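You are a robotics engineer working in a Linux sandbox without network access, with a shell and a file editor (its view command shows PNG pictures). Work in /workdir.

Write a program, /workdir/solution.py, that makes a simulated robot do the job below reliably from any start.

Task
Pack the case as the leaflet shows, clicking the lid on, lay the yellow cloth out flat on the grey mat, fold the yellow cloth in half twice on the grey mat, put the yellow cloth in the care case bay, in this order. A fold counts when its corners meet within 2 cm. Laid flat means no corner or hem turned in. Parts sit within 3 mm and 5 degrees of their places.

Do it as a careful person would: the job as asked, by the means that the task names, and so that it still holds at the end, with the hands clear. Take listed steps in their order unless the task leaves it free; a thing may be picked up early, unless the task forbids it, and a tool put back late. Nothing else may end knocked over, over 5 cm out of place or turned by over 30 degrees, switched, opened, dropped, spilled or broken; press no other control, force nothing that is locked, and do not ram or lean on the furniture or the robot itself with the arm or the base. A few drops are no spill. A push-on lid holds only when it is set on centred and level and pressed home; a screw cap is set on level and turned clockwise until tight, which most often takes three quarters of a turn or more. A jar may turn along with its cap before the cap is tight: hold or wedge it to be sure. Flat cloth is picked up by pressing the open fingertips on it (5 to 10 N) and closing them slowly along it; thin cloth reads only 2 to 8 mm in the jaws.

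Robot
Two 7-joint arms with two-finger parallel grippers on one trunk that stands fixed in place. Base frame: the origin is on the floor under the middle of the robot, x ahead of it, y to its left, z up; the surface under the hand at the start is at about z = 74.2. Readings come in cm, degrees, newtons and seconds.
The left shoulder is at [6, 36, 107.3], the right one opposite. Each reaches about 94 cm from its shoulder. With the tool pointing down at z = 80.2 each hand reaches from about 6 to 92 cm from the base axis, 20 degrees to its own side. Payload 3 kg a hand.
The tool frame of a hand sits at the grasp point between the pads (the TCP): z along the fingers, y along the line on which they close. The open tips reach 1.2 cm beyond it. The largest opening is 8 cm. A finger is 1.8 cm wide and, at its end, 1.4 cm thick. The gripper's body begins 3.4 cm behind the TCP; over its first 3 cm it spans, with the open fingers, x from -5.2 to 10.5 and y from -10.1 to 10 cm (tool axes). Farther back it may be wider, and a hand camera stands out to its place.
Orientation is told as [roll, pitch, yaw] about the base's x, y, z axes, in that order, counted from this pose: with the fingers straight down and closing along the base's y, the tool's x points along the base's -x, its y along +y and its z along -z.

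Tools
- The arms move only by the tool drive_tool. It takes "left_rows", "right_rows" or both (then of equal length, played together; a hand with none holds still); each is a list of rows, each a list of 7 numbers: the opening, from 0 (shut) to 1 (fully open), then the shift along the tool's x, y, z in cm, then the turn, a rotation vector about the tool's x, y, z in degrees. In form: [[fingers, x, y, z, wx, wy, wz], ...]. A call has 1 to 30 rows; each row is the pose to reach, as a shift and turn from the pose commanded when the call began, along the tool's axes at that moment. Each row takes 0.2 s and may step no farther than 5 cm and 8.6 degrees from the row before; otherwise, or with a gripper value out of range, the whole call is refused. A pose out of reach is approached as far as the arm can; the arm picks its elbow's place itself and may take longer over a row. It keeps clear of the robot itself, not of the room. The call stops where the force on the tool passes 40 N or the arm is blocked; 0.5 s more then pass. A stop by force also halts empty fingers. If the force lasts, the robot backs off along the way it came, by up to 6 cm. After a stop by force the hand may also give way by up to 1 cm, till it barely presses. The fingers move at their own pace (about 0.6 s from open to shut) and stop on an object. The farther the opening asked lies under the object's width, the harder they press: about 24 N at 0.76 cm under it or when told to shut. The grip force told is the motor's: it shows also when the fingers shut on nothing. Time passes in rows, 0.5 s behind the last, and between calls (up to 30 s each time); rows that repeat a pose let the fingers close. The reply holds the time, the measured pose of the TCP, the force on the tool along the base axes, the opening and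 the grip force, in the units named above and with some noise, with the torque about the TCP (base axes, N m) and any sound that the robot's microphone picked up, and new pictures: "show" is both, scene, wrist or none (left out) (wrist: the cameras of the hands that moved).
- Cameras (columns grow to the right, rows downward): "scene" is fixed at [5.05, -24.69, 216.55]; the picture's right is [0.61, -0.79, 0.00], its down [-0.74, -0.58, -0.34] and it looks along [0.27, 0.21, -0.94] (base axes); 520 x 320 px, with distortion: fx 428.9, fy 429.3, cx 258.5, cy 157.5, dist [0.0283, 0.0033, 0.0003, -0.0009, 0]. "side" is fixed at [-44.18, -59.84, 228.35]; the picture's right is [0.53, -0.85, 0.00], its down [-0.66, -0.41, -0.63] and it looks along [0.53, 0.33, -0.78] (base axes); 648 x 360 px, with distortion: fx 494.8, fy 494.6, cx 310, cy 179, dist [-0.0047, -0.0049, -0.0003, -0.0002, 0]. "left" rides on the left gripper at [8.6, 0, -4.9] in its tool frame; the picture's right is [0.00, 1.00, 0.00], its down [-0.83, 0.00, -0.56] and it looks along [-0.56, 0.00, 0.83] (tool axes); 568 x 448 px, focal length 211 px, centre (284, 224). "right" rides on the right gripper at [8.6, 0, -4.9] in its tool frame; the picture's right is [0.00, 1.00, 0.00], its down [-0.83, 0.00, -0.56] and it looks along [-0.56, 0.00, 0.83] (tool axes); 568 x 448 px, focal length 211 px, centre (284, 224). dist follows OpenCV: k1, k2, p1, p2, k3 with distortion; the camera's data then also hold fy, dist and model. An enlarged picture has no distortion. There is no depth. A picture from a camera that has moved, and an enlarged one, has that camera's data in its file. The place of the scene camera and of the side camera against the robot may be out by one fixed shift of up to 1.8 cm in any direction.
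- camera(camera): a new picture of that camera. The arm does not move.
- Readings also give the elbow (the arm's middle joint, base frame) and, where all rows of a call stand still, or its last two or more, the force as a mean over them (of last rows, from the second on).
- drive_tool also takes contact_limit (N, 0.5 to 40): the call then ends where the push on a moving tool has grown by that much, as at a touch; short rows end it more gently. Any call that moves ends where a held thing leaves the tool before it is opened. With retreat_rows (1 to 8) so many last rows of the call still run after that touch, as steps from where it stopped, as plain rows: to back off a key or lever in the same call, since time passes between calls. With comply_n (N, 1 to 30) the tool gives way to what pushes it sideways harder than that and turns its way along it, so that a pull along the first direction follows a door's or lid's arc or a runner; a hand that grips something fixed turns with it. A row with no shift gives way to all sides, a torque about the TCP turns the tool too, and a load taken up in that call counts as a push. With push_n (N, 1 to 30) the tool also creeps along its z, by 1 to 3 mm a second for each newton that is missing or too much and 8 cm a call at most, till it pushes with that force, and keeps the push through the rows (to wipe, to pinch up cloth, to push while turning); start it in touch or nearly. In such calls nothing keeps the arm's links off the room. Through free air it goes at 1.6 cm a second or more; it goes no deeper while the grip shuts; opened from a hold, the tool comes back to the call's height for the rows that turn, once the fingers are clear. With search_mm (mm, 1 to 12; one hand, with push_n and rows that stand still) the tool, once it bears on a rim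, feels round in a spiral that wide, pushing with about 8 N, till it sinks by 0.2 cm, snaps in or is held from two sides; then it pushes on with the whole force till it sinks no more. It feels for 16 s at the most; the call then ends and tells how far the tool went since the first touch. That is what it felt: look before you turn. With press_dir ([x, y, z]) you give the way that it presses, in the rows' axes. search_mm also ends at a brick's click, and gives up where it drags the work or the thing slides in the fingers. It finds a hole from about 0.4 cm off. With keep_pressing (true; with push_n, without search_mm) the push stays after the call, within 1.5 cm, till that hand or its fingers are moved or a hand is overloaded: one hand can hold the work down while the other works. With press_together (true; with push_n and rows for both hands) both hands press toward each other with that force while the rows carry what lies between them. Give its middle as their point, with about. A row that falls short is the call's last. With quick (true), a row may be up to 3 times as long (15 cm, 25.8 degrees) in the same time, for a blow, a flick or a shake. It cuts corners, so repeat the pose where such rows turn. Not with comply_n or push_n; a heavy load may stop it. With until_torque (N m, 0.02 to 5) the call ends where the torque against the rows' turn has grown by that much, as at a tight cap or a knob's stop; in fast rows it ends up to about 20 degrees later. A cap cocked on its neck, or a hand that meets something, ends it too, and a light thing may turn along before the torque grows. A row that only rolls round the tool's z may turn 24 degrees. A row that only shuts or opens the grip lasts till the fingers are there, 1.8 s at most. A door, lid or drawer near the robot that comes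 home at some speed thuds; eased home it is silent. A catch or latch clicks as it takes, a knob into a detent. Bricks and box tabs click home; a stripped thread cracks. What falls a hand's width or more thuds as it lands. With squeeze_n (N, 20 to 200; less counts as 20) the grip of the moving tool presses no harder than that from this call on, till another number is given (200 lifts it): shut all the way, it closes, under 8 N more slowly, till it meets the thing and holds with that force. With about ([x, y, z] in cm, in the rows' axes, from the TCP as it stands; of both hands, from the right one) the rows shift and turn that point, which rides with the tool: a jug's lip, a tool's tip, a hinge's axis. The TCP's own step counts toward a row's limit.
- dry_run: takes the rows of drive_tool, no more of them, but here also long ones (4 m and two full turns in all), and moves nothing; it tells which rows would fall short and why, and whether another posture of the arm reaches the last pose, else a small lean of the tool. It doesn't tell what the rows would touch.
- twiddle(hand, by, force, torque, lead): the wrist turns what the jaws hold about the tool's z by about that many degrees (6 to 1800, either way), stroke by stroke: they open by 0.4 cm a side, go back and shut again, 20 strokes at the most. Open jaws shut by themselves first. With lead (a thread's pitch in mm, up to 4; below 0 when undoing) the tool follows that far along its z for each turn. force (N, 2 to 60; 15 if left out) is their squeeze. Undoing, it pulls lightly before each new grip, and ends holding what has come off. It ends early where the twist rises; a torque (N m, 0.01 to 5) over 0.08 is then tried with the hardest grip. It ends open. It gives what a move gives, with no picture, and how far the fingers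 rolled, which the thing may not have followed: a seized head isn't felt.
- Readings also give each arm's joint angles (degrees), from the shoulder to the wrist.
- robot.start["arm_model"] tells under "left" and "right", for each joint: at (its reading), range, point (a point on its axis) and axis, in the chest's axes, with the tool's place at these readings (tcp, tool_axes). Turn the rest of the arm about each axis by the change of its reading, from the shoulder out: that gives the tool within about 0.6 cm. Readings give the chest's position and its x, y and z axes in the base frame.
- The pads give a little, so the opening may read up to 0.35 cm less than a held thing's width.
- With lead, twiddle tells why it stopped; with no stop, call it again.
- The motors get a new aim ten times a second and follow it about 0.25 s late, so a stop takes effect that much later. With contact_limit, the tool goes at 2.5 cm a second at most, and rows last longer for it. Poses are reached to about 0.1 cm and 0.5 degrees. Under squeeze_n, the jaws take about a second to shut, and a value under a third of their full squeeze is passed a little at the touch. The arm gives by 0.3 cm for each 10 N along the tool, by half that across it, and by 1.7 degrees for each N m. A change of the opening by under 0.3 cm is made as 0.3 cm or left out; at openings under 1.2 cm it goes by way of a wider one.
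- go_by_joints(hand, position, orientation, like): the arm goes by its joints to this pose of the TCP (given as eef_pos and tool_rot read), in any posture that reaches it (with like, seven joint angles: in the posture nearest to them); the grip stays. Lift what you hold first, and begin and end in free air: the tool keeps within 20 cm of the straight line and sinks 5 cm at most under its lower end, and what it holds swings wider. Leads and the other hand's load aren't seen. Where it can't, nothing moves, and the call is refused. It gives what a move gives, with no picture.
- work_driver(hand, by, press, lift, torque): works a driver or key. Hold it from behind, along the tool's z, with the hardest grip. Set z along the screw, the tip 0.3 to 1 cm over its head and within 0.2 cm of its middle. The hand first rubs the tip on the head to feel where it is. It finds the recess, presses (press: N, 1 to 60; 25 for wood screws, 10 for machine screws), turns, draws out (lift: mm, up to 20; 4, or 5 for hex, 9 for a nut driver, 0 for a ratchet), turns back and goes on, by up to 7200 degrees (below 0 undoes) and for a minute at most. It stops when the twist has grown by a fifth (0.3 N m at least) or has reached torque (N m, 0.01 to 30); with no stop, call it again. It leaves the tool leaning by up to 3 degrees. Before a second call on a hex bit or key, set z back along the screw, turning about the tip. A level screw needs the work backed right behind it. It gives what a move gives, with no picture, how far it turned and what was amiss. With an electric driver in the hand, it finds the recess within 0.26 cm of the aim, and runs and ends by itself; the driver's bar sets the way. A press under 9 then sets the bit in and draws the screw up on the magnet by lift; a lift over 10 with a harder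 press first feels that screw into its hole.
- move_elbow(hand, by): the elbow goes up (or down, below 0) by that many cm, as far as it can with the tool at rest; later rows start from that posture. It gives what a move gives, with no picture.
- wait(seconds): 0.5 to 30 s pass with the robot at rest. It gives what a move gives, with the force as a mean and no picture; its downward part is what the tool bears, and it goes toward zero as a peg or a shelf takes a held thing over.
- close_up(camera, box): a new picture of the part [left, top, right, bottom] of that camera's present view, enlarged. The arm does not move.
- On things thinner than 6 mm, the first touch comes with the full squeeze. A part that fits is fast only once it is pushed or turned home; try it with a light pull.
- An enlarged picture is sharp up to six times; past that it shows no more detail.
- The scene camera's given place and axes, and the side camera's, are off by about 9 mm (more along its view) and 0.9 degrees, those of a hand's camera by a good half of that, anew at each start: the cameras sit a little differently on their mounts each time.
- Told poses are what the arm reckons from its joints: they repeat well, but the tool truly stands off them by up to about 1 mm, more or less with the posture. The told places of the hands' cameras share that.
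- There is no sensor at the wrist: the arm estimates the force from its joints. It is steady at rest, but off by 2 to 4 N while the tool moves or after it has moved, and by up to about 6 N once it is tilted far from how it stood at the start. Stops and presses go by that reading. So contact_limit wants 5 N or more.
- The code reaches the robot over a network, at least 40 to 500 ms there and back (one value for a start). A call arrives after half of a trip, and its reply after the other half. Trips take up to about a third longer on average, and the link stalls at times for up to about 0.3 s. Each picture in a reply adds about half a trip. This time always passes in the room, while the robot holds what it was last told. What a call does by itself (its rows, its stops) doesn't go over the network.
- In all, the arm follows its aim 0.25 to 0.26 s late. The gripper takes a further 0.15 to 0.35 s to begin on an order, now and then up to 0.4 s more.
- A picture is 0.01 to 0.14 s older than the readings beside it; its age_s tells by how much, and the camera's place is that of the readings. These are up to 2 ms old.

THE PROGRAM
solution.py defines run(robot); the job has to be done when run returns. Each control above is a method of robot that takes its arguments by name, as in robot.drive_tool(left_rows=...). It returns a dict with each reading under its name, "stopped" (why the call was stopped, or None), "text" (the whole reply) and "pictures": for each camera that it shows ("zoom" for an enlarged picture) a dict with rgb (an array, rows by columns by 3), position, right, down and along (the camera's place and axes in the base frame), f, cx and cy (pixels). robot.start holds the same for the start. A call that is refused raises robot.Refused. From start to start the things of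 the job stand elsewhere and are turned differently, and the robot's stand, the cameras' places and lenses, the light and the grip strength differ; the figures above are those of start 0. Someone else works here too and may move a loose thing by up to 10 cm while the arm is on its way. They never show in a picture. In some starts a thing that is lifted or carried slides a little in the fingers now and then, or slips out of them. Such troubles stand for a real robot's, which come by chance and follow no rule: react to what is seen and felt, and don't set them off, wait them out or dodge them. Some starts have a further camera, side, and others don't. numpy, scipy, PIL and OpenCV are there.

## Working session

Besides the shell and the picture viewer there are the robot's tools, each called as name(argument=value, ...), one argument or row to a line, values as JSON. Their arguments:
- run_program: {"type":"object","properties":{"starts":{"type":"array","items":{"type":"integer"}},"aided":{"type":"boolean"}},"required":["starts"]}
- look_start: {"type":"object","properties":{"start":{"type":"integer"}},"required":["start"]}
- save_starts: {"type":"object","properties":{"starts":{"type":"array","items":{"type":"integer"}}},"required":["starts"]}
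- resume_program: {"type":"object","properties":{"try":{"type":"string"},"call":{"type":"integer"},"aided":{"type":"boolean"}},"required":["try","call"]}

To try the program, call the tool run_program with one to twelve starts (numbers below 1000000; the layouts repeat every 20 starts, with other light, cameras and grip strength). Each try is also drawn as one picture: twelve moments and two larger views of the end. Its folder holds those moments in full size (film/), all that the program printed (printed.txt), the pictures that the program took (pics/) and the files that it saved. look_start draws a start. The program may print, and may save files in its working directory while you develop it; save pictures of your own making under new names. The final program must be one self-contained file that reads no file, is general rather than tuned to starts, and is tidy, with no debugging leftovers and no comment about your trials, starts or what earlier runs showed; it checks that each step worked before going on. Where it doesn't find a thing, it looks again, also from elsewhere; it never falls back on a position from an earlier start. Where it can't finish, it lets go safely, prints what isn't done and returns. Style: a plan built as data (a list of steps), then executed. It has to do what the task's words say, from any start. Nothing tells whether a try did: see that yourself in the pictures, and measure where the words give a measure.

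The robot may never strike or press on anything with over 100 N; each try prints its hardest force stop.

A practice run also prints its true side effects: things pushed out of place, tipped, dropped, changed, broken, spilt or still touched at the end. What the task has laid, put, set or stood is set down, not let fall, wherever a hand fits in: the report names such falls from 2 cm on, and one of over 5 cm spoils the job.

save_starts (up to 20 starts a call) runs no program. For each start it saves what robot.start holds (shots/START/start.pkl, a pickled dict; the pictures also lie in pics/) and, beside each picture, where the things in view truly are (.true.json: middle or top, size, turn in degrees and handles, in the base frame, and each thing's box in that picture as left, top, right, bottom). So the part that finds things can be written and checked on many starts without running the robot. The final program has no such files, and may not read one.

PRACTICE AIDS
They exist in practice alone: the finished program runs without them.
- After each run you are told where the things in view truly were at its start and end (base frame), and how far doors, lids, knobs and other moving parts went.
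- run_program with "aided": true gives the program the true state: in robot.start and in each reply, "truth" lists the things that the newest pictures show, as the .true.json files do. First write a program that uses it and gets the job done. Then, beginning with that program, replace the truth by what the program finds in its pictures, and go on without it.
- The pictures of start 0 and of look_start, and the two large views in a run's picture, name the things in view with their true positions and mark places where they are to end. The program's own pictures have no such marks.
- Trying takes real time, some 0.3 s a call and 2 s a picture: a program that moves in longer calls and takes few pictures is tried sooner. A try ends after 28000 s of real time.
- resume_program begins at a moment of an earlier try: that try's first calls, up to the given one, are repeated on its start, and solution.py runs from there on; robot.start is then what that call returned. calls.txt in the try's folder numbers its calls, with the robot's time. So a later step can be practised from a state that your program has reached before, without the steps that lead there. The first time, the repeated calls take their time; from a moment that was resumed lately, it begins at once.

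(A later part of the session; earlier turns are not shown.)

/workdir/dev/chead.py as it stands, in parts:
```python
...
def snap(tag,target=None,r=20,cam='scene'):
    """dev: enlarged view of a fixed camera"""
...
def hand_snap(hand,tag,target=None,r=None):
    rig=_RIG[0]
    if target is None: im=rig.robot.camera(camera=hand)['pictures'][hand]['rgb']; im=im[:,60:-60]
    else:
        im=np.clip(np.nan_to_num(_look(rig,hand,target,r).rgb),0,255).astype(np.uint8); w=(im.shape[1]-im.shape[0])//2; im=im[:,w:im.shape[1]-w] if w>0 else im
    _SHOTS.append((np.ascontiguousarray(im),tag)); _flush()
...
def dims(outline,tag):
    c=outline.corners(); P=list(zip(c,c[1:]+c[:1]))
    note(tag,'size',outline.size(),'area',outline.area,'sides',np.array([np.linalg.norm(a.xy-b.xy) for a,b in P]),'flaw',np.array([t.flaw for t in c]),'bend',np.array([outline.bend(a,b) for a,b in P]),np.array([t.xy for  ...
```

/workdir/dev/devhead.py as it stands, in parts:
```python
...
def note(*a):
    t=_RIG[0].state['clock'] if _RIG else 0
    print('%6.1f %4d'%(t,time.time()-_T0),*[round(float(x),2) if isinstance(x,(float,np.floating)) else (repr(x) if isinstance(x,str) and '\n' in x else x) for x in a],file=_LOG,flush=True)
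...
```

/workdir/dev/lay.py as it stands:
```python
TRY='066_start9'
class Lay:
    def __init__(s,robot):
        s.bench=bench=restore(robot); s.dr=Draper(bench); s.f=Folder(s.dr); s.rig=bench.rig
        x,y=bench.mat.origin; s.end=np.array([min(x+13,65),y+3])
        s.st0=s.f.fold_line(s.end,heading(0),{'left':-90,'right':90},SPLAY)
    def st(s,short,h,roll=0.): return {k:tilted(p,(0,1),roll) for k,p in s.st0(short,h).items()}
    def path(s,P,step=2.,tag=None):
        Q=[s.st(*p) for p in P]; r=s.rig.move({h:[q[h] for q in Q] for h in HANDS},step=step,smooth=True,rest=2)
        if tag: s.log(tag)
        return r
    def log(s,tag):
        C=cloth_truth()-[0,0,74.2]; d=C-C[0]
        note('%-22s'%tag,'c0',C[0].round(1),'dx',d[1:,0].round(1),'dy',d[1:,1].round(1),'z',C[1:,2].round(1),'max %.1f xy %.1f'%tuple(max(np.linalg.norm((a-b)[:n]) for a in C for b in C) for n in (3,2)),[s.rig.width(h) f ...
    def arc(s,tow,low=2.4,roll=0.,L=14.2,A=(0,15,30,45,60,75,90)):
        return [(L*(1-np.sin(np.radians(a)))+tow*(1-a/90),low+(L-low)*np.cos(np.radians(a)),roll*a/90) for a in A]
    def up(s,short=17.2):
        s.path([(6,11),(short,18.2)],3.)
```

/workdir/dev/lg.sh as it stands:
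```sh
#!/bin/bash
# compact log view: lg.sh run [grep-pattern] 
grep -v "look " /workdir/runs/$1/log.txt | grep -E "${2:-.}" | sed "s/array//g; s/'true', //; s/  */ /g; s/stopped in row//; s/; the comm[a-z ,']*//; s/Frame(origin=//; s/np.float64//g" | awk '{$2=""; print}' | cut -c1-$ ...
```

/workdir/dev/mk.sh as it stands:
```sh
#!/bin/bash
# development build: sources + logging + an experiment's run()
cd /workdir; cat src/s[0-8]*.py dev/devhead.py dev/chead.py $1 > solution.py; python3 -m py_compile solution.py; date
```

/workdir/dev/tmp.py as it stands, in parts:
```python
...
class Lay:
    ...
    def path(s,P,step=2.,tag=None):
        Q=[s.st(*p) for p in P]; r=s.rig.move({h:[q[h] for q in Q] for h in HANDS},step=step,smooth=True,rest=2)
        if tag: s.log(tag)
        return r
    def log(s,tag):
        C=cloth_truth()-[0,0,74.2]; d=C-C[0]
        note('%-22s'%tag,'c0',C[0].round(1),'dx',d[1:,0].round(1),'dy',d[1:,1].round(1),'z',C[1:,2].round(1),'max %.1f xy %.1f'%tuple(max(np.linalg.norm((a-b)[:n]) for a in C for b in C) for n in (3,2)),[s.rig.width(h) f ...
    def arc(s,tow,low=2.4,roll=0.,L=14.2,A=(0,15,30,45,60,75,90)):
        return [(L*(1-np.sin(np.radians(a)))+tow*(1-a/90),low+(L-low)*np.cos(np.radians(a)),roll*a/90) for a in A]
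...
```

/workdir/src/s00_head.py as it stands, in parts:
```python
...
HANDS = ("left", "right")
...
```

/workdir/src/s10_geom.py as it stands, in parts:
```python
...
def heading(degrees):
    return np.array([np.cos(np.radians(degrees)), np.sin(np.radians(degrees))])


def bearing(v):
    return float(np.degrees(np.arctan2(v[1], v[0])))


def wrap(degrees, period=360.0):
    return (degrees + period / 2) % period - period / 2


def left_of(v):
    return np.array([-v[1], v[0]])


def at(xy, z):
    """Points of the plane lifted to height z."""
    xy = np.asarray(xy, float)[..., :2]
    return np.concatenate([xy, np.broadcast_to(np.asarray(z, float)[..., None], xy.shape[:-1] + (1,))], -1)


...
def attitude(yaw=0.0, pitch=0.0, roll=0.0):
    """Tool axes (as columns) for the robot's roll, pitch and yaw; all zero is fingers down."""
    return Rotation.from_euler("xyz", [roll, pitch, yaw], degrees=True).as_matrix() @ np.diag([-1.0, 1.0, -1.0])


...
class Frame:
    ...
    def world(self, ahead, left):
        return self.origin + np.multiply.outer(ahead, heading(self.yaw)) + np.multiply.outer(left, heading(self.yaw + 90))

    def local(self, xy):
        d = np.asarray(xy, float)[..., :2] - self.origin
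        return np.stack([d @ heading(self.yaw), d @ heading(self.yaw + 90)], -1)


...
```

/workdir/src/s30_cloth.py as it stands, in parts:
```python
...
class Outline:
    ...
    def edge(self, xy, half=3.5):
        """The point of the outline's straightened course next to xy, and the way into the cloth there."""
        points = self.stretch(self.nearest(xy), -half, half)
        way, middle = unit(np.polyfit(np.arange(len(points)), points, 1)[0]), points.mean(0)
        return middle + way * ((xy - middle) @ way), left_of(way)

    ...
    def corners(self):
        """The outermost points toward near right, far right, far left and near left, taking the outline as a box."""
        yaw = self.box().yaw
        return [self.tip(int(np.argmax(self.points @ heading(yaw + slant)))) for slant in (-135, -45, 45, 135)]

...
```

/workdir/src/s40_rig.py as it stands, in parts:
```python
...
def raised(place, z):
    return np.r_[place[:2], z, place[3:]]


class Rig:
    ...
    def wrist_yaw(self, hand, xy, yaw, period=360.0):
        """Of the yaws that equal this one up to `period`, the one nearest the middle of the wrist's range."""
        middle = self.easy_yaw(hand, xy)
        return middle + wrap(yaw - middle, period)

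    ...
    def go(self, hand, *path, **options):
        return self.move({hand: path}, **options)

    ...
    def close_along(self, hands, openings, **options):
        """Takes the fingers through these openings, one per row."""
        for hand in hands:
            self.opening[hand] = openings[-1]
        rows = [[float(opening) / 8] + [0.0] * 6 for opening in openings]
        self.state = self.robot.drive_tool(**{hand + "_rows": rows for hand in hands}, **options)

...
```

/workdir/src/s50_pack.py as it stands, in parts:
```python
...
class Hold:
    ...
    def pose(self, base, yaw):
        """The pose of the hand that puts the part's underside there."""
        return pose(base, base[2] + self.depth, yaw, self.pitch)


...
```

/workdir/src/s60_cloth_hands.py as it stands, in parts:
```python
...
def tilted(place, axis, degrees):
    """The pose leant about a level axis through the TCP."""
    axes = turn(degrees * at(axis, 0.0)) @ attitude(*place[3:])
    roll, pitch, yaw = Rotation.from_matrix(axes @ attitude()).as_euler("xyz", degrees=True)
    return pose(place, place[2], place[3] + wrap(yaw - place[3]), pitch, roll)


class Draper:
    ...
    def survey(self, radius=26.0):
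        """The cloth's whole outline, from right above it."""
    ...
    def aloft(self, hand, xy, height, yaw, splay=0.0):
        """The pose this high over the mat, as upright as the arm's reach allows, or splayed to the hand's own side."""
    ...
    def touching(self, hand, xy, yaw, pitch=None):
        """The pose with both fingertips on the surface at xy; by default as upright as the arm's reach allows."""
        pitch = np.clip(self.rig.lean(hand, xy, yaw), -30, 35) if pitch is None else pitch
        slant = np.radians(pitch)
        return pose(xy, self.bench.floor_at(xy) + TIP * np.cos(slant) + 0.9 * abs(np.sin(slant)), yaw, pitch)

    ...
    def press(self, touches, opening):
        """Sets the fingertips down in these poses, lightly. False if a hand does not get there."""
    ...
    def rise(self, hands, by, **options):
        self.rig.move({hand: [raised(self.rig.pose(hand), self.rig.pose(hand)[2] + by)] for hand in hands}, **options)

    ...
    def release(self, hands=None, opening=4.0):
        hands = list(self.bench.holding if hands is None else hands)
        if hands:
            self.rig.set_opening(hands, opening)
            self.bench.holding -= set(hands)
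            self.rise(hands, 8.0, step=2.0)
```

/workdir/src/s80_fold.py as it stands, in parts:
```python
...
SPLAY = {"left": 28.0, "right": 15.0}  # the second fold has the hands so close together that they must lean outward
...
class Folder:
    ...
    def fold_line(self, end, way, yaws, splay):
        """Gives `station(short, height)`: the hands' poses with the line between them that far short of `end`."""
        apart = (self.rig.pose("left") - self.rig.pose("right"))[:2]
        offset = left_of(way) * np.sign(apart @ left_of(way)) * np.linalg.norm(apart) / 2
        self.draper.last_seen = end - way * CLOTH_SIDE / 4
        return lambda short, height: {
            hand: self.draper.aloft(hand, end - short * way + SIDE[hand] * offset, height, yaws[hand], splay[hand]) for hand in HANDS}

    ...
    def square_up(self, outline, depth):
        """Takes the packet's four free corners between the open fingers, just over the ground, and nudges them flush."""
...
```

```bash
cd /workdir && for r in 054 055 057 058 064 065; do echo "== $r"; sed -n '/^def run/,$p' runs/${r}_start0/solution.py | cut -c1-260 | head -24; dev/lg.sh ${r}_start0 . 190 | tail -12; done
```

```text
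== 054
def run(robot):
    bench=restore(robot); dr=Draper(bench); f=Folder(dr); rig=bench.rig; dr.last_seen=bench.case.world(-4.,0.)
    v=variant(); corner=np.array([37.3,-29.9]); way=heading(-45)
    if v==0:
        dr.press({'right':dr.touching('right',corner+7*way,45)},6.0); cloth_note('pressed'); dr.rise(['right'],8,step=2.)
    else:
        t=dr.touching('right',corner+6*way,135); rig.opening['right']=0.5
        bench.fly('right',raised(t,t[2]+6)); 
        rows=[[o/8,0,0,z,0,0,0] for o,z in zip(np.r_[.5,.5,np.linspace(.5,5,8)],np.linspace(.5,5.3,10))]
        rig.state=robot.drive_tool(right_rows=rows); cloth_note('down')
        rig.close_along(['right'],np.linspace(5,7,5),3); cloth_note('spread'); dr.rise(['right'],8,step=2.)
    o=dr.survey(14); dims(o,'end')
616.8  restored 009_start0 ([50.92, -3.45]), yaw=0.0)
624.9  press ('r', ([ 42.25, -34.85, 45. , 0. ]), ([0. , 0.02, 0.38]), (3.5))
624.9  pressed [[36.2,-30.2,0.5],[37.1,-29.8,0.5],[39.0,-30.0,0.4],[36.3,-30.2,0.6]] 0.22 3.5 {01:1.0,02:2.8,12:1.9,03:0.1,13:0.9,23:2.7}
629.7  end area 203.34 sides [13.95 14.22 14.68 11.34] flaw [1.14 0.62 0.89 0.4 ] bend [1.63 0.56 0.59 0.5 ] [[37.0, -41.3], [50.7, -44.1], [51.2, -29.9], [36.6, -30.0]]
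629.7  end [[36.4,-29.9,0.5],[37.1,-29.7,0.5],[39.0,-30.0,0.5],[36.7,-29.9,0.6]] 0.24 3.6 {01:0.7,02:2.6,12:1.9,03:0.3,13:0.5,23:2.3}
== 055
def run(robot):
    bench=restore(robot); dr=Draper(bench); f=Folder(dr); rig=bench.rig; dr.last_seen=bench.case.world(-4.,0.)
    v=variant(); corner=np.array([37.3,-29.9]); way=heading(-45)
    if v==0:
        dr.press({'right':dr.touching('right',corner+7*way,45)},6.0); cloth_note('pressed'); dr.rise(['right'],8,step=2.)
    else:
        t=dr.touching('right',corner+6*way,135); rig.opening['right']=0.5
        bench.fly('right',raised(t,t[2]+6)); 
        rows=[[o/8,0,0,z,0,0,0] for o,z in zip(np.r_[.5,.5,np.linspace(.5,5,8)],np.linspace(.5,5.3,10))]
        rig.state=robot.drive_tool(right_rows=rows); cloth_note('down')
        rig.close_along(['right'],np.linspace(5,7,5),3); cloth_note('spread'); dr.rise(['right'],8,step=2.)
    o=dr.survey(14); dims(o,'end')
616.8  restored 009_start0 ([50.92, -3.45]), yaw=0.0)
625.9  down [[35.3,-31.0,1.4],[36.6,-31.1,0.5],[37.8,-31.4,1.1],[35.3,-31.6,1.9]] 0.23 3.8 {01:1.6,02:2.5,12:1.4,03:0.8,13:2.0,23:2.6}
627.8  spread [[34.6,-31.8,1.3],[36.6,-31.1,0.4],[37.3,-31.9,1.2],[34.7,-32.2,1.6]] 0.25 3.7 {01:2.3,02:2.7,12:1.3,03:0.5,13:2.5,23:2.6}
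635.1  end area 207.75 sides [14.38 14.59 14.08 11.33] flaw [1.73 0.54 0.5 1.07] bend [1.47 1.05 0.26 0.43] [[35.7, -43.0], [50.1, -44.3], [48.5, -29.8], [34.5, -31.8]]
635.1  end [[34.6,-31.6,1.3],[36.6,-31.1,0.4],[37.3,-31.9,1.2],[34.9,-32.0,1.6]] 0.25 3.5 {01:2.2,02:2.7,12:1.3,03:0.6,13:2.3,23:2.4}
== 057
def run(robot):
    bench=restore(robot); dr=Draper(bench); f=Folder(dr); rig=bench.rig; dr.last_seen=bench.mat.origin+[-3,3]
    v=variant(); opening=(4.0,6.5)[v]
    o=dr.survey(14)
    box=o.box(); out=heading(box.yaw+135)
    near=box.local(o.points[np.linalg.norm(o.points-o.corners()[3].xy,axis=1)<6.0]); corner=box.world(near[:,0].min(),near[:,1].max())
    def P(d): 
        t=dr.touching('right',corner-(opening/2-0.9+d)*out,bearing(out)); return raised(t,t[2]+0.15)
    rig.opening['right']=opening
    bench.fly('right',raised(P(-0.8),bench.table+5)); rig.go('right',P(-0.8),step=1.,rest=1)
    for d in (1.5,2.3,3.1):
        rig.go('right',P(d),step=.5,rest=1); cloth_note('push %.1f'%d); note(rig.force('right'))
        rig.go('right',P(-0.5),step=1.,rest=2); cloth_note('   back')
    dr.rise(['right'],6,step=2.)
    o=dr.survey(14); dims(o,'squared')
    TUNE['depth']=(1.8,2.4)[v]
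    if not f.stow(o): return
    o=dr.survey(14); dims(o,'stowed')
589.8  back [[43.9,5.9,0.1],[44.0,6.0,0.1],[44.7,5.0,0.1],[43.6,4.6,0.4]] 0.25 2.6 {01:0.1,02:1.2,12:1.2,03:1.4,13:1.5,23:1.2}
597.0  squared area 207.17 sides [13.55 14.04 13.86 13.69] flaw [0.22 0.67 0.44 0.31] bend [0.38 1.1 0.3 0.36] [[43.2, -7.8], [56.7, -8.8], [57.9, 5.2], [44.0, 5.8]]
597.0  squared [[43.9,5.9,0.1],[44.0,6.0,0.1],[44.7,5.0,0.1],[43.6,4.6,0.4]] 0.25 2.6 {01:0.1,02:1.2,12:1.2,03:1.4,13:1.5,23:1.2}
608.0  press ('r', ([ 45.31, 4.4 , 131.5 , 0. ]), ([ 0.03, -0.08, 0. ]), (4.4))
615.8  pinch [('right', 0.47)]
615.8  pinched [[44.5,5.3,1.0],[44.6,5.2,0.7],[45.2,4.7,1.3],[44.9,4.7,1.4]] 0.22 3.7 {01:0.3,02:1.0,12:1.0,03:0.8,13:0.9,23:0.3}
625.2  aloft [[49.3,-41.1,26.9],[49.4,-41.2,26.6],[50.0,-41.6,27.2],[49.7,-41.7,27.3]] 0.13 29.5 {01:0.3,02:0.9,12:0.9,03:0.8,13:0.9,23:0.3}
628.9  hung [[49.4,-41.2,21.4],[49.5,-41.3,21.1],[50.1,-41.7,21.8],[49.9,-41.8,21.8]] 0.13 24.0 {01:0.3,02:0.9,12:1.0,03:0.9,13:0.9,23:0.2}
628.9  [(0.47, ([-0.3, 0.4, -0.2]))]
635.6  laid [[37.7,-29.5,1.6],[37.8,-29.5,1.3],[38.4,-30.0,2.0],[38.1,-30.0,2.0]] 0.17 4.9 {01:0.3,02:0.9,12:1.0,03:0.8,13:0.9,23:0.3}
645.0  stowed area 162.3 sides [14.84 15.27 5.84 14.15] flaw [0.23 0.53 3.19 0.54] bend [0.42 1.84 0.38 0.62] [[41.6, -43.6], [55.6, -38.5], [43.9, -28.7], [38.2, -29.9]]
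645.0  stowed [[37.8,-29.7,0.5],[37.8,-29.9,0.4],[38.8,-29.9,1.0],[37.9,-30.4,0.5]] 0.2 4.5 {01:0.2,02:1.1,12:1.2,03:0.7,13:0.5,23:1.1}
== 058
def run(robot):
    bench=restore(robot); dr=Draper(bench); f=Folder(dr); rig=bench.rig; dr.last_seen=bench.mat.origin+[-1,2.5]
    v=variant(); TUNE.update([dict(span=5.5,tip=3.5),dict(span=7.0,tip=2.0)][v])
    o=dr.survey(14)
    if not f.stow(o): return
    o=dr.survey(14); dims(o,'stowed')
597.2  restored 009_start0 ([50.92, -3.45]), yaw=0.0)
607.5  press ('r', ([45.32, -1.27, 80.17, 0. ]), ([-0. , 0.01, 0.11]), (1.7))
614.0  pinch [('right', 0.34)]
614.0  pinched [[45.6,5.2,3.9],[44.9,4.6,0.4],[45.5,5.4,0.6],[47.1,4.9,4.3]] 0.23 4.8 {01:3.6,02:3.3,12:1.0,03:1.6,13:4.5,23:4.1}
622.6  aloft [[47.4,-31.3,22.0],[45.3,-35.7,19.8],[43.0,-38.6,2.2],[49.0,-30.5,21.8]] 0.14 22.7 {01:5.3,03:1.8}
626.1  hung [[47.4,-31.2,18.2],[45.3,-35.8,16.0],[43.1,-39.5,0.5],[49.0,-30.5,18.0]] 0.15 18.9 {01:5.5,03:1.8}
626.1  [(0.34, ([0.5, 0. , 0. ]))]
632.2  laid [[37.6,-30.3,4.9],[39.7,-32.2,0.5],[40.9,-38.2,0.4],[39.5,-30.6,4.9]] 0.23 5.1 {01:5.2,03:1.9,13:4.7}
639.4  stowed area 212.91 sides [14.6 14.4 14.35 12.45] flaw [0.26 0.46 0.7 0.5 ] bend [0.34 0.79 0.7 0.21] [[37.1, -43.0], [51.6, -44.3], [51.6, -29.9], [37.3, -30.5]]
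639.4  stowed [[37.2,-30.4,0.5],[40.9,-32.0,0.5],[41.1,-38.1,0.5],[37.5,-30.7,1.9]] 0.25 3.6 {01:4.0,03:1.5,13:3.9}
== 064
def run(robot):
    bench=restore(robot); dr=Draper(bench); f=Folder(dr); rig=bench.rig; dr.last_seen=bench.case.world(-5.,2.)
    def pat(o):
        nr,fr,fl,nl=(c.xy for c in o.corners())
        other=min((nr,fl),key=lambda c:np.linalg.norm(c-nl)); along=unit(other-nl); mid=(other+nl)/2; inward=unit(o.centre-mid)
        yaw=rig.wrist_yaw('right',mid,bearing(along),180); yaw=0. if abs(wrap(yaw,180))<45 else 90.
        t=dr.touching('right',mid+4.5*inward,yaw); rig.opening['right']=3.
        bench.fly('right',raised(t,t[2]+6)); rig.go('right',raised(t,t[2]+.9),step=1.,rest=1); cloth_note('  down'); dr.rise(['right'],6,step=2.); cloth_note('  patted')
    v=variant()
    for step in ('vpv','pv')[v]:
        o=dr.survey(14)
        f.square_up(o,2.0) if step=='v' else pat(o)
    o=dr.survey(14); dims(o,'end')
661.2  restored 009_start0 ([50.92, -3.45]), yaw=0.0)
668.7  untwist None [109.3, -30.0, -110.5, 160.4, -74.5, 28.5, -61.9]
680.2  STOP 6 (right hand): the force on the tool passed its limit at 45 N (the readings are from after the None
681.4  STOP 3 (right hand): the force on the tool passed its limit at 55 N (the readings are from after the None
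682.7  squared [[38.3,-27.7,0.5],[38.5,-28.2,0.5],[39.5,-28.5,0.5],[38.5,-27.0,1.7]] 0.22 4.6 {01:0.5,02:1.4,12:1.0,03:1.4,13:1.7,23:2.2}
693.0  down [[38.1,-27.6,0.5],[38.2,-27.7,0.5],[39.2,-28.7,0.5],[38.2,-27.1,1.4]] 0.22 3.3 {01:0.1,02:1.6,12:1.4,03:1.0,13:1.1,23:2.1}
694.3  patted [[37.8,-27.5,0.5],[38.3,-27.7,0.5],[39.2,-28.6,0.5],[38.0,-27.2,1.0]] 0.23 3.8 {01:0.5,02:1.8,12:1.3,03:0.6,13:0.8,23:1.9}
706.2  STOP 5 (right hand): the force on the tool passed its limit at 40 N (the readings are from after the None
707.4  STOP 3 (right hand): the force on the tool passed its limit at 61 N (the readings are from after the None
708.7  squared [[38.6,-28.2,0.5],[39.1,-28.4,0.5],[40.0,-29.3,0.5],[38.7,-27.9,1.0]] 0.22 3.8 {01:0.5,02:1.8,12:1.3,03:0.6,13:0.8,23:2.0}
714.4  end area 192.32 sides [14.4 14.19 10.08 13.96] flaw [0.27 0.67 2.08 0.61] bend [0.66 1.49 0.18 0.28] [[37.2, -41.8], [51.6, -42.4], [48.9, -28.5], [38.8, -27.9]]
714.4  end [[38.6,-28.2,0.5],[39.1,-28.4,0.5],[40.0,-29.3,0.5],[38.7,-27.9,1.0]] 0.22 3.8 {01:0.5,02:1.8,12:1.3,03:0.6,13:0.8,23:2.0}
== 065
def run(robot):
    bench=restore(robot); dr=Draper(bench); f=Folder(dr); rig=bench.rig; dr.last_seen=bench.case.world(-5.,2.)
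    def pat(o):
        nr,fr,fl,nl=(c.xy for c in o.corners())
        other=min((nr,fl),key=lambda c:np.linalg.norm(c-nl)); along=unit(other-nl); mid=(other+nl)/2; inward=unit(o.centre-mid)
        yaw=rig.wrist_yaw('right',mid,bearing(along),180); yaw=0. if abs(wrap(yaw,180))<45 else 90.
        t=dr.touching('right',mid+4.5*inward,yaw); rig.opening['right']=3.
        bench.fly('right',raised(t,t[2]+6)); rig.go('right',raised(t,t[2]+.9),step=1.,rest=1); cloth_note('  down'); dr.rise(['right'],6,step=2.); cloth_note('  patted')
    v=variant()
    for step in ('vpv','pv')[v]:
        o=dr.survey(14)
        f.square_up(o,2.0) if step=='v' else pat(o)
    o=dr.survey(14); dims(o,'end')
642.6  restored 009_start0 ([50.92, -3.45]), yaw=0.0)
646.8  untwist None [-88.4, -26.6, 109.0, 156.1, 60.9, 28.8, -34.8]
656.6  down [[36.2,-27.2,1.1],[37.3,-27.6,1.2],[38.6,-27.7,1.4],[35.6,-27.7,2.7]] 0.21 3.4 {01:1.2,02:2.5,12:1.3,03:1.8,13:2.3,23:3.3}
657.9  patted [[36.0,-27.2,0.5],[37.2,-27.5,0.7],[38.5,-27.7,1.1],[35.3,-27.5,1.5]] 0.21 3.1 {01:1.3,02:2.6,12:1.4,03:1.3,13:2.1,23:3.2}
669.9  STOP 4 (right hand): the force on the tool passed its limit at 56 N (the readings are from after the None
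671.0  STOP 2 (right hand): the force on the tool passed its limit at 45 N (the readings are from after the None
672.3  squared [[36.3,-27.6,0.5],[37.5,-27.9,0.7],[38.9,-28.0,1.1],[35.7,-27.9,1.5]] 0.22 3.1 {01:1.3,02:2.7,12:1.5,03:1.2,13:2.0,23:3.2}
678.1  end area 181.78 sides [14.23 14.39 11.7 11.8 ] flaw [0.57 0.39 1.25 1.84] bend [0.53 1.3 0.39 1.24] [[35.9, -39.5], [50.0, -41.0], [47.4, -26.9], [35.7, -27.7]]
678.1  end [[36.3,-27.6,0.5],[37.5,-27.9,0.7],[38.9,-28.0,1.1],[35.7,-27.9,1.5]] 0.22 3.1 {01:1.3,02:2.7,12:1.5,03:1.2,13:2.0,23:3.2}
```

```bash
cd /workdir && cat >> dev/lay.py <<'EOF'
    def packet(s,topple=2.1):
        s.end[0]-=2; s.st0=s.f.fold_line(s.end,heading(0),{'left':-90,'right':90},SPLAY)
        s.path([(17.2,18.2)]); s.path(s.arc(3),tag='arc3')
        s.rig.close_along(HANDS,[0.9]*3); s.path([(-topple,2.4)],1.,tag='topple')
        s.dr.release(); s.dr.last_seen=s.end-[7,0]; o=s.dr.survey(14)
        s.f.square_up(o,2.4); s.log('squared'); return s.dr.survey(14)
    def edge_pinch(s,o,a=3.0,gap=0.5,share=0.5,roll=3.):
        dr,rig=s.dr,s.rig
        nr,fr,fl,nl=(c.xy for c in o.corners()); edge,inward=o.edge(fl+(fr-fl)*share)
        op=a+gap; yaw=rig.wrist_yaw('right',edge,bearing(inward)-90)
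        t=tilted(dr.touching('right',edge+(a-op/2)*inward,yaw),left_of(inward),-roll)
        dr.press({'right':t},op); hand_snap('right','pressed')
        O=[*np.linspace(op,1.3,6),1.3,1.3]; ax=attitude(*rig.pose('right')[3:])
        rig.state=rig.robot.drive_tool(right_rows=[[o/8,*(at(inward*(op-o)/2,0.)@ax).tolist(),0,0,0] for o in map(float,O)],push_n=5)
        hand_snap('right','gathered'); rig.opening['right']=0.
        rig.go('right',rig.pose('right')+np.r_[.45*inward,.12,0,0,0],rest=4); dr.rise(['right'],.8,step=1.,rest=2); s.bench.holding={'right'}
        s.log('pinched'); hand_snap('right','pinched'); return -inward
    def to_bay(s,out,tow=2.5,topple=2.,low=2.4):
        dr,rig,bench=s.dr,s.rig,s.bench; p=rig.pose('right'); way=heading(bench.case.yaw+90); yaw=p[3]+wrap(bearing(way)-bearing(out))
        end=bench.case.world(-2.6,6.0)
        rig.go('right',*[dr.aloft('right',p[:2]-sh*out,h,p[3]) for sh,h in ((1,5),(4,10),(10,15),(12,21))],step=2.5,smooth=True,rest=1); s.log('lifted'); snap('lifted',rig.pose('right')[:3]-[0,0,8],14)
        P=[dr.aloft('right',end-sh*way,h+.4,yaw) for sh,h,_ in s.arc(tow,low,L=13.5)]
        rig.go('right',raised(P[0],bench.table+21),step=2.5,smooth=True,rest=2); s.log('over bay')
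        rig.go('right',*P,step=2.,smooth=True,rest=2); s.log('laid'); hand_snap('right','laid')
        rig.close_along(['right'],[0.9]*3); rig.go('right',P[-1]+np.r_[topple*way,0,0,0,0],step=1.,rest=1); s.log('toppled')
        rig.opening['right']=2.; dr.release(opening=2.); s.log('released'); dr.last_seen=end-7*way
        o=dr.survey(14); dims(o,'STOWED'); l=bench.case.local(o.points); note(l.min(0),l.max(0)); return o
EOF
cat > dev/c7.py <<'EOF'
def run(robot):
    L=Lay(robot); dr,f,rig,bench=L.dr,L.f,L.rig,L.bench
    o=L.packet(); out=L.edge_pinch(o); L.to_bay(out)
EOF
cat dev/lay.py dev/c7.py > dev/tmp.py; dev/mk.sh dev/tmp.py
```

```text
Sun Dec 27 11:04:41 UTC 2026
```

resume_program(
  try="077_start9",
  call=433,
  aided=true,
)

```text
start 9: the program ran to its end; ended at 995 s after 42 calls; force stops 0; side effects: none; picture: runs/081_start9/film.png
truly, at the start (base frame, cm): polish bottle middle [40.4, 23.8, 78.4], turned 100.0 degrees; wax tin middle [47.0, 28.5, 75.8], turned -73.0 degrees; rouge stick middle [34.4, 29.4, 77.0], turned -168.0 degrees; wax brush middle [43.3, 14.0, 77.8], turned 32.0 degrees; red lid middle [34.7, 15.5, 74.6], turned -28.0 degrees; yellow cloth middle [60.4, 25.2, 75.9], its own corners [[56.3, 37.2, 74.6], [55.5, 27.4, 74.9], [69.6, 20.4, 74.1], [68.9, 21.9, 74.1]], 23% lying open; grey mat top [51.0, -8.5, 74.2], turned -90.0 degrees; care case bay top [44.1, -41.0, 74.6], turned -90.0 degrees; leaflet middle [79.9, -34.2, 87.3], turned -104.0 degrees; pine care case middle [48.0, -41.0, 75.7], turned -90.0 degrees
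truly, at the end (base frame, cm): polish bottle middle [58.0, -32.4, 78.9], turned 100.0 degrees; wax tin middle [58.1, -38.9, 76.4], turned 67.0 degrees; rouge stick middle [58.0, -45.0, 77.6], turned -169.0 degrees; wax brush middle [58.0, -49.9, 78.4], turned 31.0 degrees; red lid middle [58.1, -38.9, 77.9], turned -48.0 degrees; yellow cloth middle [45.9, -39.1, 75.1], its own corners [[39.8, -46.5, 74.7], [40.2, -46.3, 75.8], [38.3, -44.6, 74.7], [38.8, -45.7, 75.0]], 26% lying open; grey mat top [51.0, -8.5, 74.2], turned -90.0 degrees; care case bay top [44.1, -41.0, 74.6], turned -90.0 degrees; pine care case middle [48.0, -41.0, 75.7], turned -90.0 degrees; leaflet middle [79.9, -34.2, 87.3], turned -104.0 degrees
```

```bash
cd /workdir && dev/lg.sh 081_start9 . 200
```

```text
912.8  restored 066_start9 ([51.12, -8.55]), yaw=0.0)
919.4  arc3 c0 [49.4 1.9 0.2] dx [0.1 1.5 0.2] dy [-1.4 -1.1 -0.7] z [1. 0.1 0.2] max 1.9 xy 1.9 [0.43, 0.23]
924.1  topple c0 [50.7 2.9 0.3] dx [0.1 0.9 0. ] dy [-1.2 -1.6 -0.8] z [1.2 0.1 0.3] max 1.8 xy 1.8 [0.86, 0.85]
948.9  squared [[50.9,2.4,0.4],[50.8,1.3,1.3],[51.8,1.1,0.1],[51.1,1.6,0.3]] 0.26 2.5 {01:1.4,02:1.6,12:1.6,03:0.8,13:1.1,23:0.9}
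948.9  squared c0 [50.9 2.4 0.4] dx [-0.1 0.9 0.2] dy [-1.1 -1.3 -0.8] z [1.3 0.1 0.3] max 1.6 xy 1.6 [3.96, 3.95]
963.2  press ('r', ([64.17, -4.87, 86.13, 0. ]), ([0.02, 0.05, 0.17]), (4.2))
968.5  pinched c0 [50.3 2.4 0.4] dx [0. 1.3 0.2] dy [-1.1 -1.2 -0.7] z [1.2 0.1 0.3] max 1.8 xy 1.8 [3.96, 0.42]
972.0  lifted c0 [51. 1.8 6.5] dx [-0.5 2.1 2.2] dy [-0.6 -0.3 -0.5] z [6.8 7. 6.9] max 2.7 xy 2.7 [3.96, 0.42]
977.9  over bay c0 [ 39.7 -51.9 6.3] dx [0.7 0.2 0.4] dy [-0.4 2.5 2.5] z [6.5 6.6 6.4] max 2.9 xy 2.9 [3.96, 0.41]
982.3  laid c0 [ 40.1 -48.1 0.5] dx [ 0.3 -1.7 -1.2] dy [0.1 2.3 1.2] z [1.5 0.5 0.9] max 3.1 xy 3.0 [3.96, 0.42]
985.3  toppled c0 [ 39.8 -46.5 0.5] dx [ 0.4 -1.5 -1. ] dy [0.2 1.9 0.9] z [1.6 0.5 0.8] max 2.8 xy 2.5 [3.96, 0.84]
988.2  released c0 [ 39.8 -46.5 0.5] dx [ 0.4 -1.5 -1. ] dy [0.2 1.9 0.8] z [1.6 0.5 0.8] max 2.8 xy 2.5 [3.96, 2.04]
995.0  STOWED size [15.16 15.04] area 219.08 sides [14.41 14.34 13.21 13.88] flaw [2.06 0.55 0.88 0.33] bend [0.86 0.8 0.34 0.59] [[38.9, -45.5], [53.3, -46.3], [52.5, -32.0], [39.3, -31.6]]
995.0  STOWED [[39.8,-46.5,0.5],[40.2,-46.3,1.6],[38.3,-44.6,0.5],[38.8,-45.7,0.8]] 0.26 2.8 {01:1.2,02:2.4,12:2.8,03:1.3,13:1.7,23:1.2}
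995.0  [-9.65 -5.62] [5.5 9.54]
```

View /workdir/runs/081_start9/shots.png

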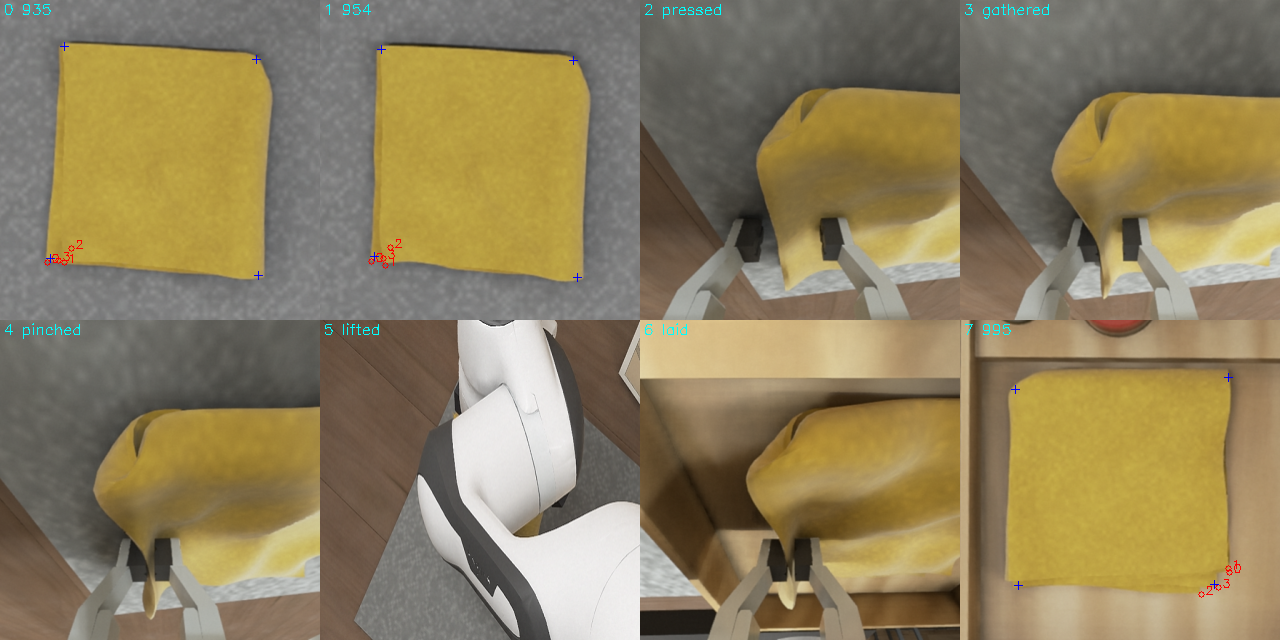

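```bash
cd /workdir && cat >> dev/lay.py <<'EOF'
    def tow(s,out,topple=2.,low=2.4,high=5.6):
        dr,rig,bench=s.dr,s.rig,s.bench; p=rig.pose('right'); h0=bearing(out); h2=bench.case.yaw-90; h1=h2-60
        def bend(xy,a,b,r):
            H=np.linspace(a,b,int(abs(b-a)/10)+2); c=xy+np.sign(b-a)*r*heading(a+90)
            return [(c-np.sign(b-a)*r*heading(h+90),h) for h in H]
        A=bend(p[:2],h0,h1,4.); B=bend(np.zeros(2),h1,h2,6.)
        xm=-3.75; run=(xm-bench.case.local(A[-1][0]+B[-1][0])[0])/(heading(h1)@heading(bench.case.yaw))
        B=[(xy+A[-1][0]+run*heading(h1),h) for xy,h in B]; y0=bench.case.local(B[-1][0])[1]; note('entry',y0)
        C=[(bench.case.world(xm,y),h2) for y in np.arange(y0-1.5,-4.6,-1.5)]
        def st(xy,h):
            y=bench.case.local(xy)[1]; return dr.aloft('right',xy,np.interp(y,[-4.5,2,14,20],[low+.4,high,high,low]),p[3]+h-h0)
        rig.go('right',*[st(*q) for q in A],step=1.5,smooth=True,rest=1); s.log('turned'); snap('turned',rig.pose('right')[:3],16)
        rig.go('right',*[st(*q) for q in B],step=1.5,smooth=True,rest=1); s.log('at wall'); hand_snap('right','at wall')
        n=len(C)*2//3
        rig.go('right',*[st(*q) for q in C[:n]],step=1.5,smooth=True,rest=1); s.log('on wall'); hand_snap('right','on wall')
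        rig.go('right',*[st(*q) for q in C[n:]],step=1.5,smooth=True,rest=1); s.log('laid'); way=heading(h2)
        rig.close_along(['right'],[0.9]*3); rig.go('right',rig.pose('right')+np.r_[topple*way,0,0,0,0],step=1.,rest=1); s.log('toppled')
        dr.release(opening=2.); s.log('released'); dr.last_seen=bench.case.world(xm,0.)
        o=dr.survey(14); dims(o,'STOWED'); l=bench.case.local(o.points); note(l.min(0),l.max(0)); return o
EOF
cat > dev/c7.py <<'EOF'
def run(robot):
    L=Lay(robot); dr,f,rig,bench=L.dr,L.f,L.rig,L.bench
    o=L.packet(); out=L.edge_pinch(o); L.tow(out)
EOF
cat dev/lay.py dev/c7.py > dev/tmp.py; dev/mk.sh dev/tmp.py
```

```text
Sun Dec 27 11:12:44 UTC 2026
```

resume_program(
  try="077_start9",
  call=433,
  aided=true,
)

```text
start 9: the program ran to its end; ended at 995 s after 44 calls; force stops 0; side effects: none; picture: runs/082_start9/film.png
truly, at the start (base frame, cm): polish bottle middle [40.4, 23.8, 78.4], turned 100.0 degrees; wax tin middle [47.0, 28.5, 75.8], turned -73.0 degrees; rouge stick middle [34.4, 29.4, 77.0], turned -168.0 degrees; wax brush middle [43.3, 14.0, 77.8], turned 32.0 degrees; red lid middle [34.7, 15.5, 74.6], turned -28.0 degrees; yellow cloth middle [60.4, 25.2, 75.9], its own corners [[56.3, 37.2, 74.6], [55.5, 27.4, 74.9], [69.6, 20.4, 74.1], [68.9, 21.9, 74.1]], 23% lying open; grey mat top [51.0, -8.5, 74.2], turned -90.0 degrees; care case bay top [44.1, -41.0, 74.6], turned -90.0 degrees; leaflet middle [79.9, -34.2, 87.3], turned -104.0 degrees; pine care case middle [48.0, -41.0, 75.7], turned -90.0 degrees
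truly, at the end (base frame, cm): polish bottle middle [58.0, -32.4, 78.9], turned 100.0 degrees; wax tin middle [58.1, -38.9, 76.4], turned 67.0 degrees; rouge stick middle [58.0, -45.0, 77.6], turned -169.0 degrees; wax brush middle [58.0, -49.9, 78.4], turned 31.0 degrees; red lid middle [58.1, -38.9, 77.9], turned -48.0 degrees; yellow cloth middle [44.1, -41.3, 74.9], its own corners [[51.5, -34.7, 74.8], [50.7, -34.7, 75.7], [50.7, -35.1, 74.7], [51.1, -34.7, 74.8]], 27% lying open; grey mat top [51.0, -8.5, 74.2], turned -90.0 degrees; care case bay top [44.1, -41.0, 74.6], turned -90.0 degrees; pine care case middle [48.0, -41.0, 75.7], turned -90.0 degrees; leaflet middle [79.9, -34.2, 87.3], turned -104.0 degrees
```

```bash
cd /workdir && dev/lg.sh 082_start9 . 200
```

```text
912.8  restored 066_start9 ([51.12, -8.55]), yaw=0.0)
919.3  arc3 c0 [49.4 1.9 0.2] dx [0.1 1.6 0.2] dy [-1.4 -1.1 -0.7] z [1. 0.1 0.1] max 1.9 xy 1.9 [0.43, 0.23]
924.1  topple c0 [50.7 2.9 0.2] dx [0.1 0.9 0. ] dy [-1.2 -1.6 -0.8] z [1.2 0.1 0.2] max 1.8 xy 1.8 [0.86, 0.85]
948.9  squared [[51.0,2.1,0.3],[51.0,1.3,1.4],[51.9,0.8,0.1],[51.0,1.3,0.3]] 0.26 2.5 {01:1.4,02:1.6,12:1.7,03:0.8,13:1.1,23:1.0}
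948.9  squared c0 [51. 2.1 0.3] dx [0. 0.9 0. ] dy [-0.8 -1.3 -0.8] z [1.4 0.1 0.3] max 1.7 xy 1.6 [3.97, 3.95]
962.9  press ('r', ([64.25, -4.94, 86.84, 0. ]), ([0.01, 0.03, 0.16]), (3.6))
968.1  pinched c0 [50.4 2. 0.2] dx [0.1 1.4 0. ] dy [-0.8 -1.1 -0.7] z [1.2 0.1 0.1] max 1.8 xy 1.8 [3.97, 0.4]
968.1  entry 13.65
974.7  turned c0 [76.4 -5.7 0. ] dx [-0.7 -1.6 -0.5] dy [ 0.4 -0.1 0.4] z [ 0.9 -0.1 0. ] max 1.6 xy 1.6 [3.97, 0.4]
980.8  at wall c0 [ 54.9 -20.5 0.2] dx [-0.8 -1.3 -0.5] dy [ 0.3 -0.1 0.4] z [1.2 0.1 0.2] max 1.3 xy 1.3 [3.97, 0.38]
984.2  on wall c0 [ 51.9 -29.6 3.3] dx [-0.9 -0.7 -0.5] dy [-0.5 0. -0.1] z [3.9 1.8 3.1] max 2.2 xy 1.0 [3.97, 0.38]
986.8  laid c0 [ 51.6 -32.9 0.6] dx [-0.9 -0.8 -0.5] dy [ 0. -0.4 0. ] z [1.5 0.5 0.6] max 1.3 xy 0.9 [3.97, 0.4]
990.1  toppled c0 [ 51.5 -34.7 0.6] dx [-0.8 -0.8 -0.4] dy [ 0. -0.4 0.1] z [1.5 0.5 0.6] max 1.2 xy 0.9 [3.97, 0.9]
992.9  released c0 [ 51.5 -34.7 0.6] dx [-0.8 -0.8 -0.4] dy [ 0. -0.4 0. ] z [1.5 0.5 0.6] max 1.2 xy 0.9 [3.97, 2.0]
995.0  STOWED size [15.17 15.13] area 224.87 sides [14.47 14.41 14.26 14.7 ] flaw [0.27 0.28 0.37 0.33] bend [0.31 0.35 0.26 0.51] [[36.3, -48.6], [50.8, -49.2], [51.4, -34.8], [37.2, -33.9]]
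995.0  STOWED [[51.5,-34.7,0.6],[50.7,-34.7,1.5],[50.7,-35.1,0.5],[51.1,-34.7,0.6]] 0.27 1.9 {01:1.2,02:0.9,12:1.1,03:0.4,13:1.0,23:0.6}
995.0  [-11.89 -8.43] [3.55 7.23]
```

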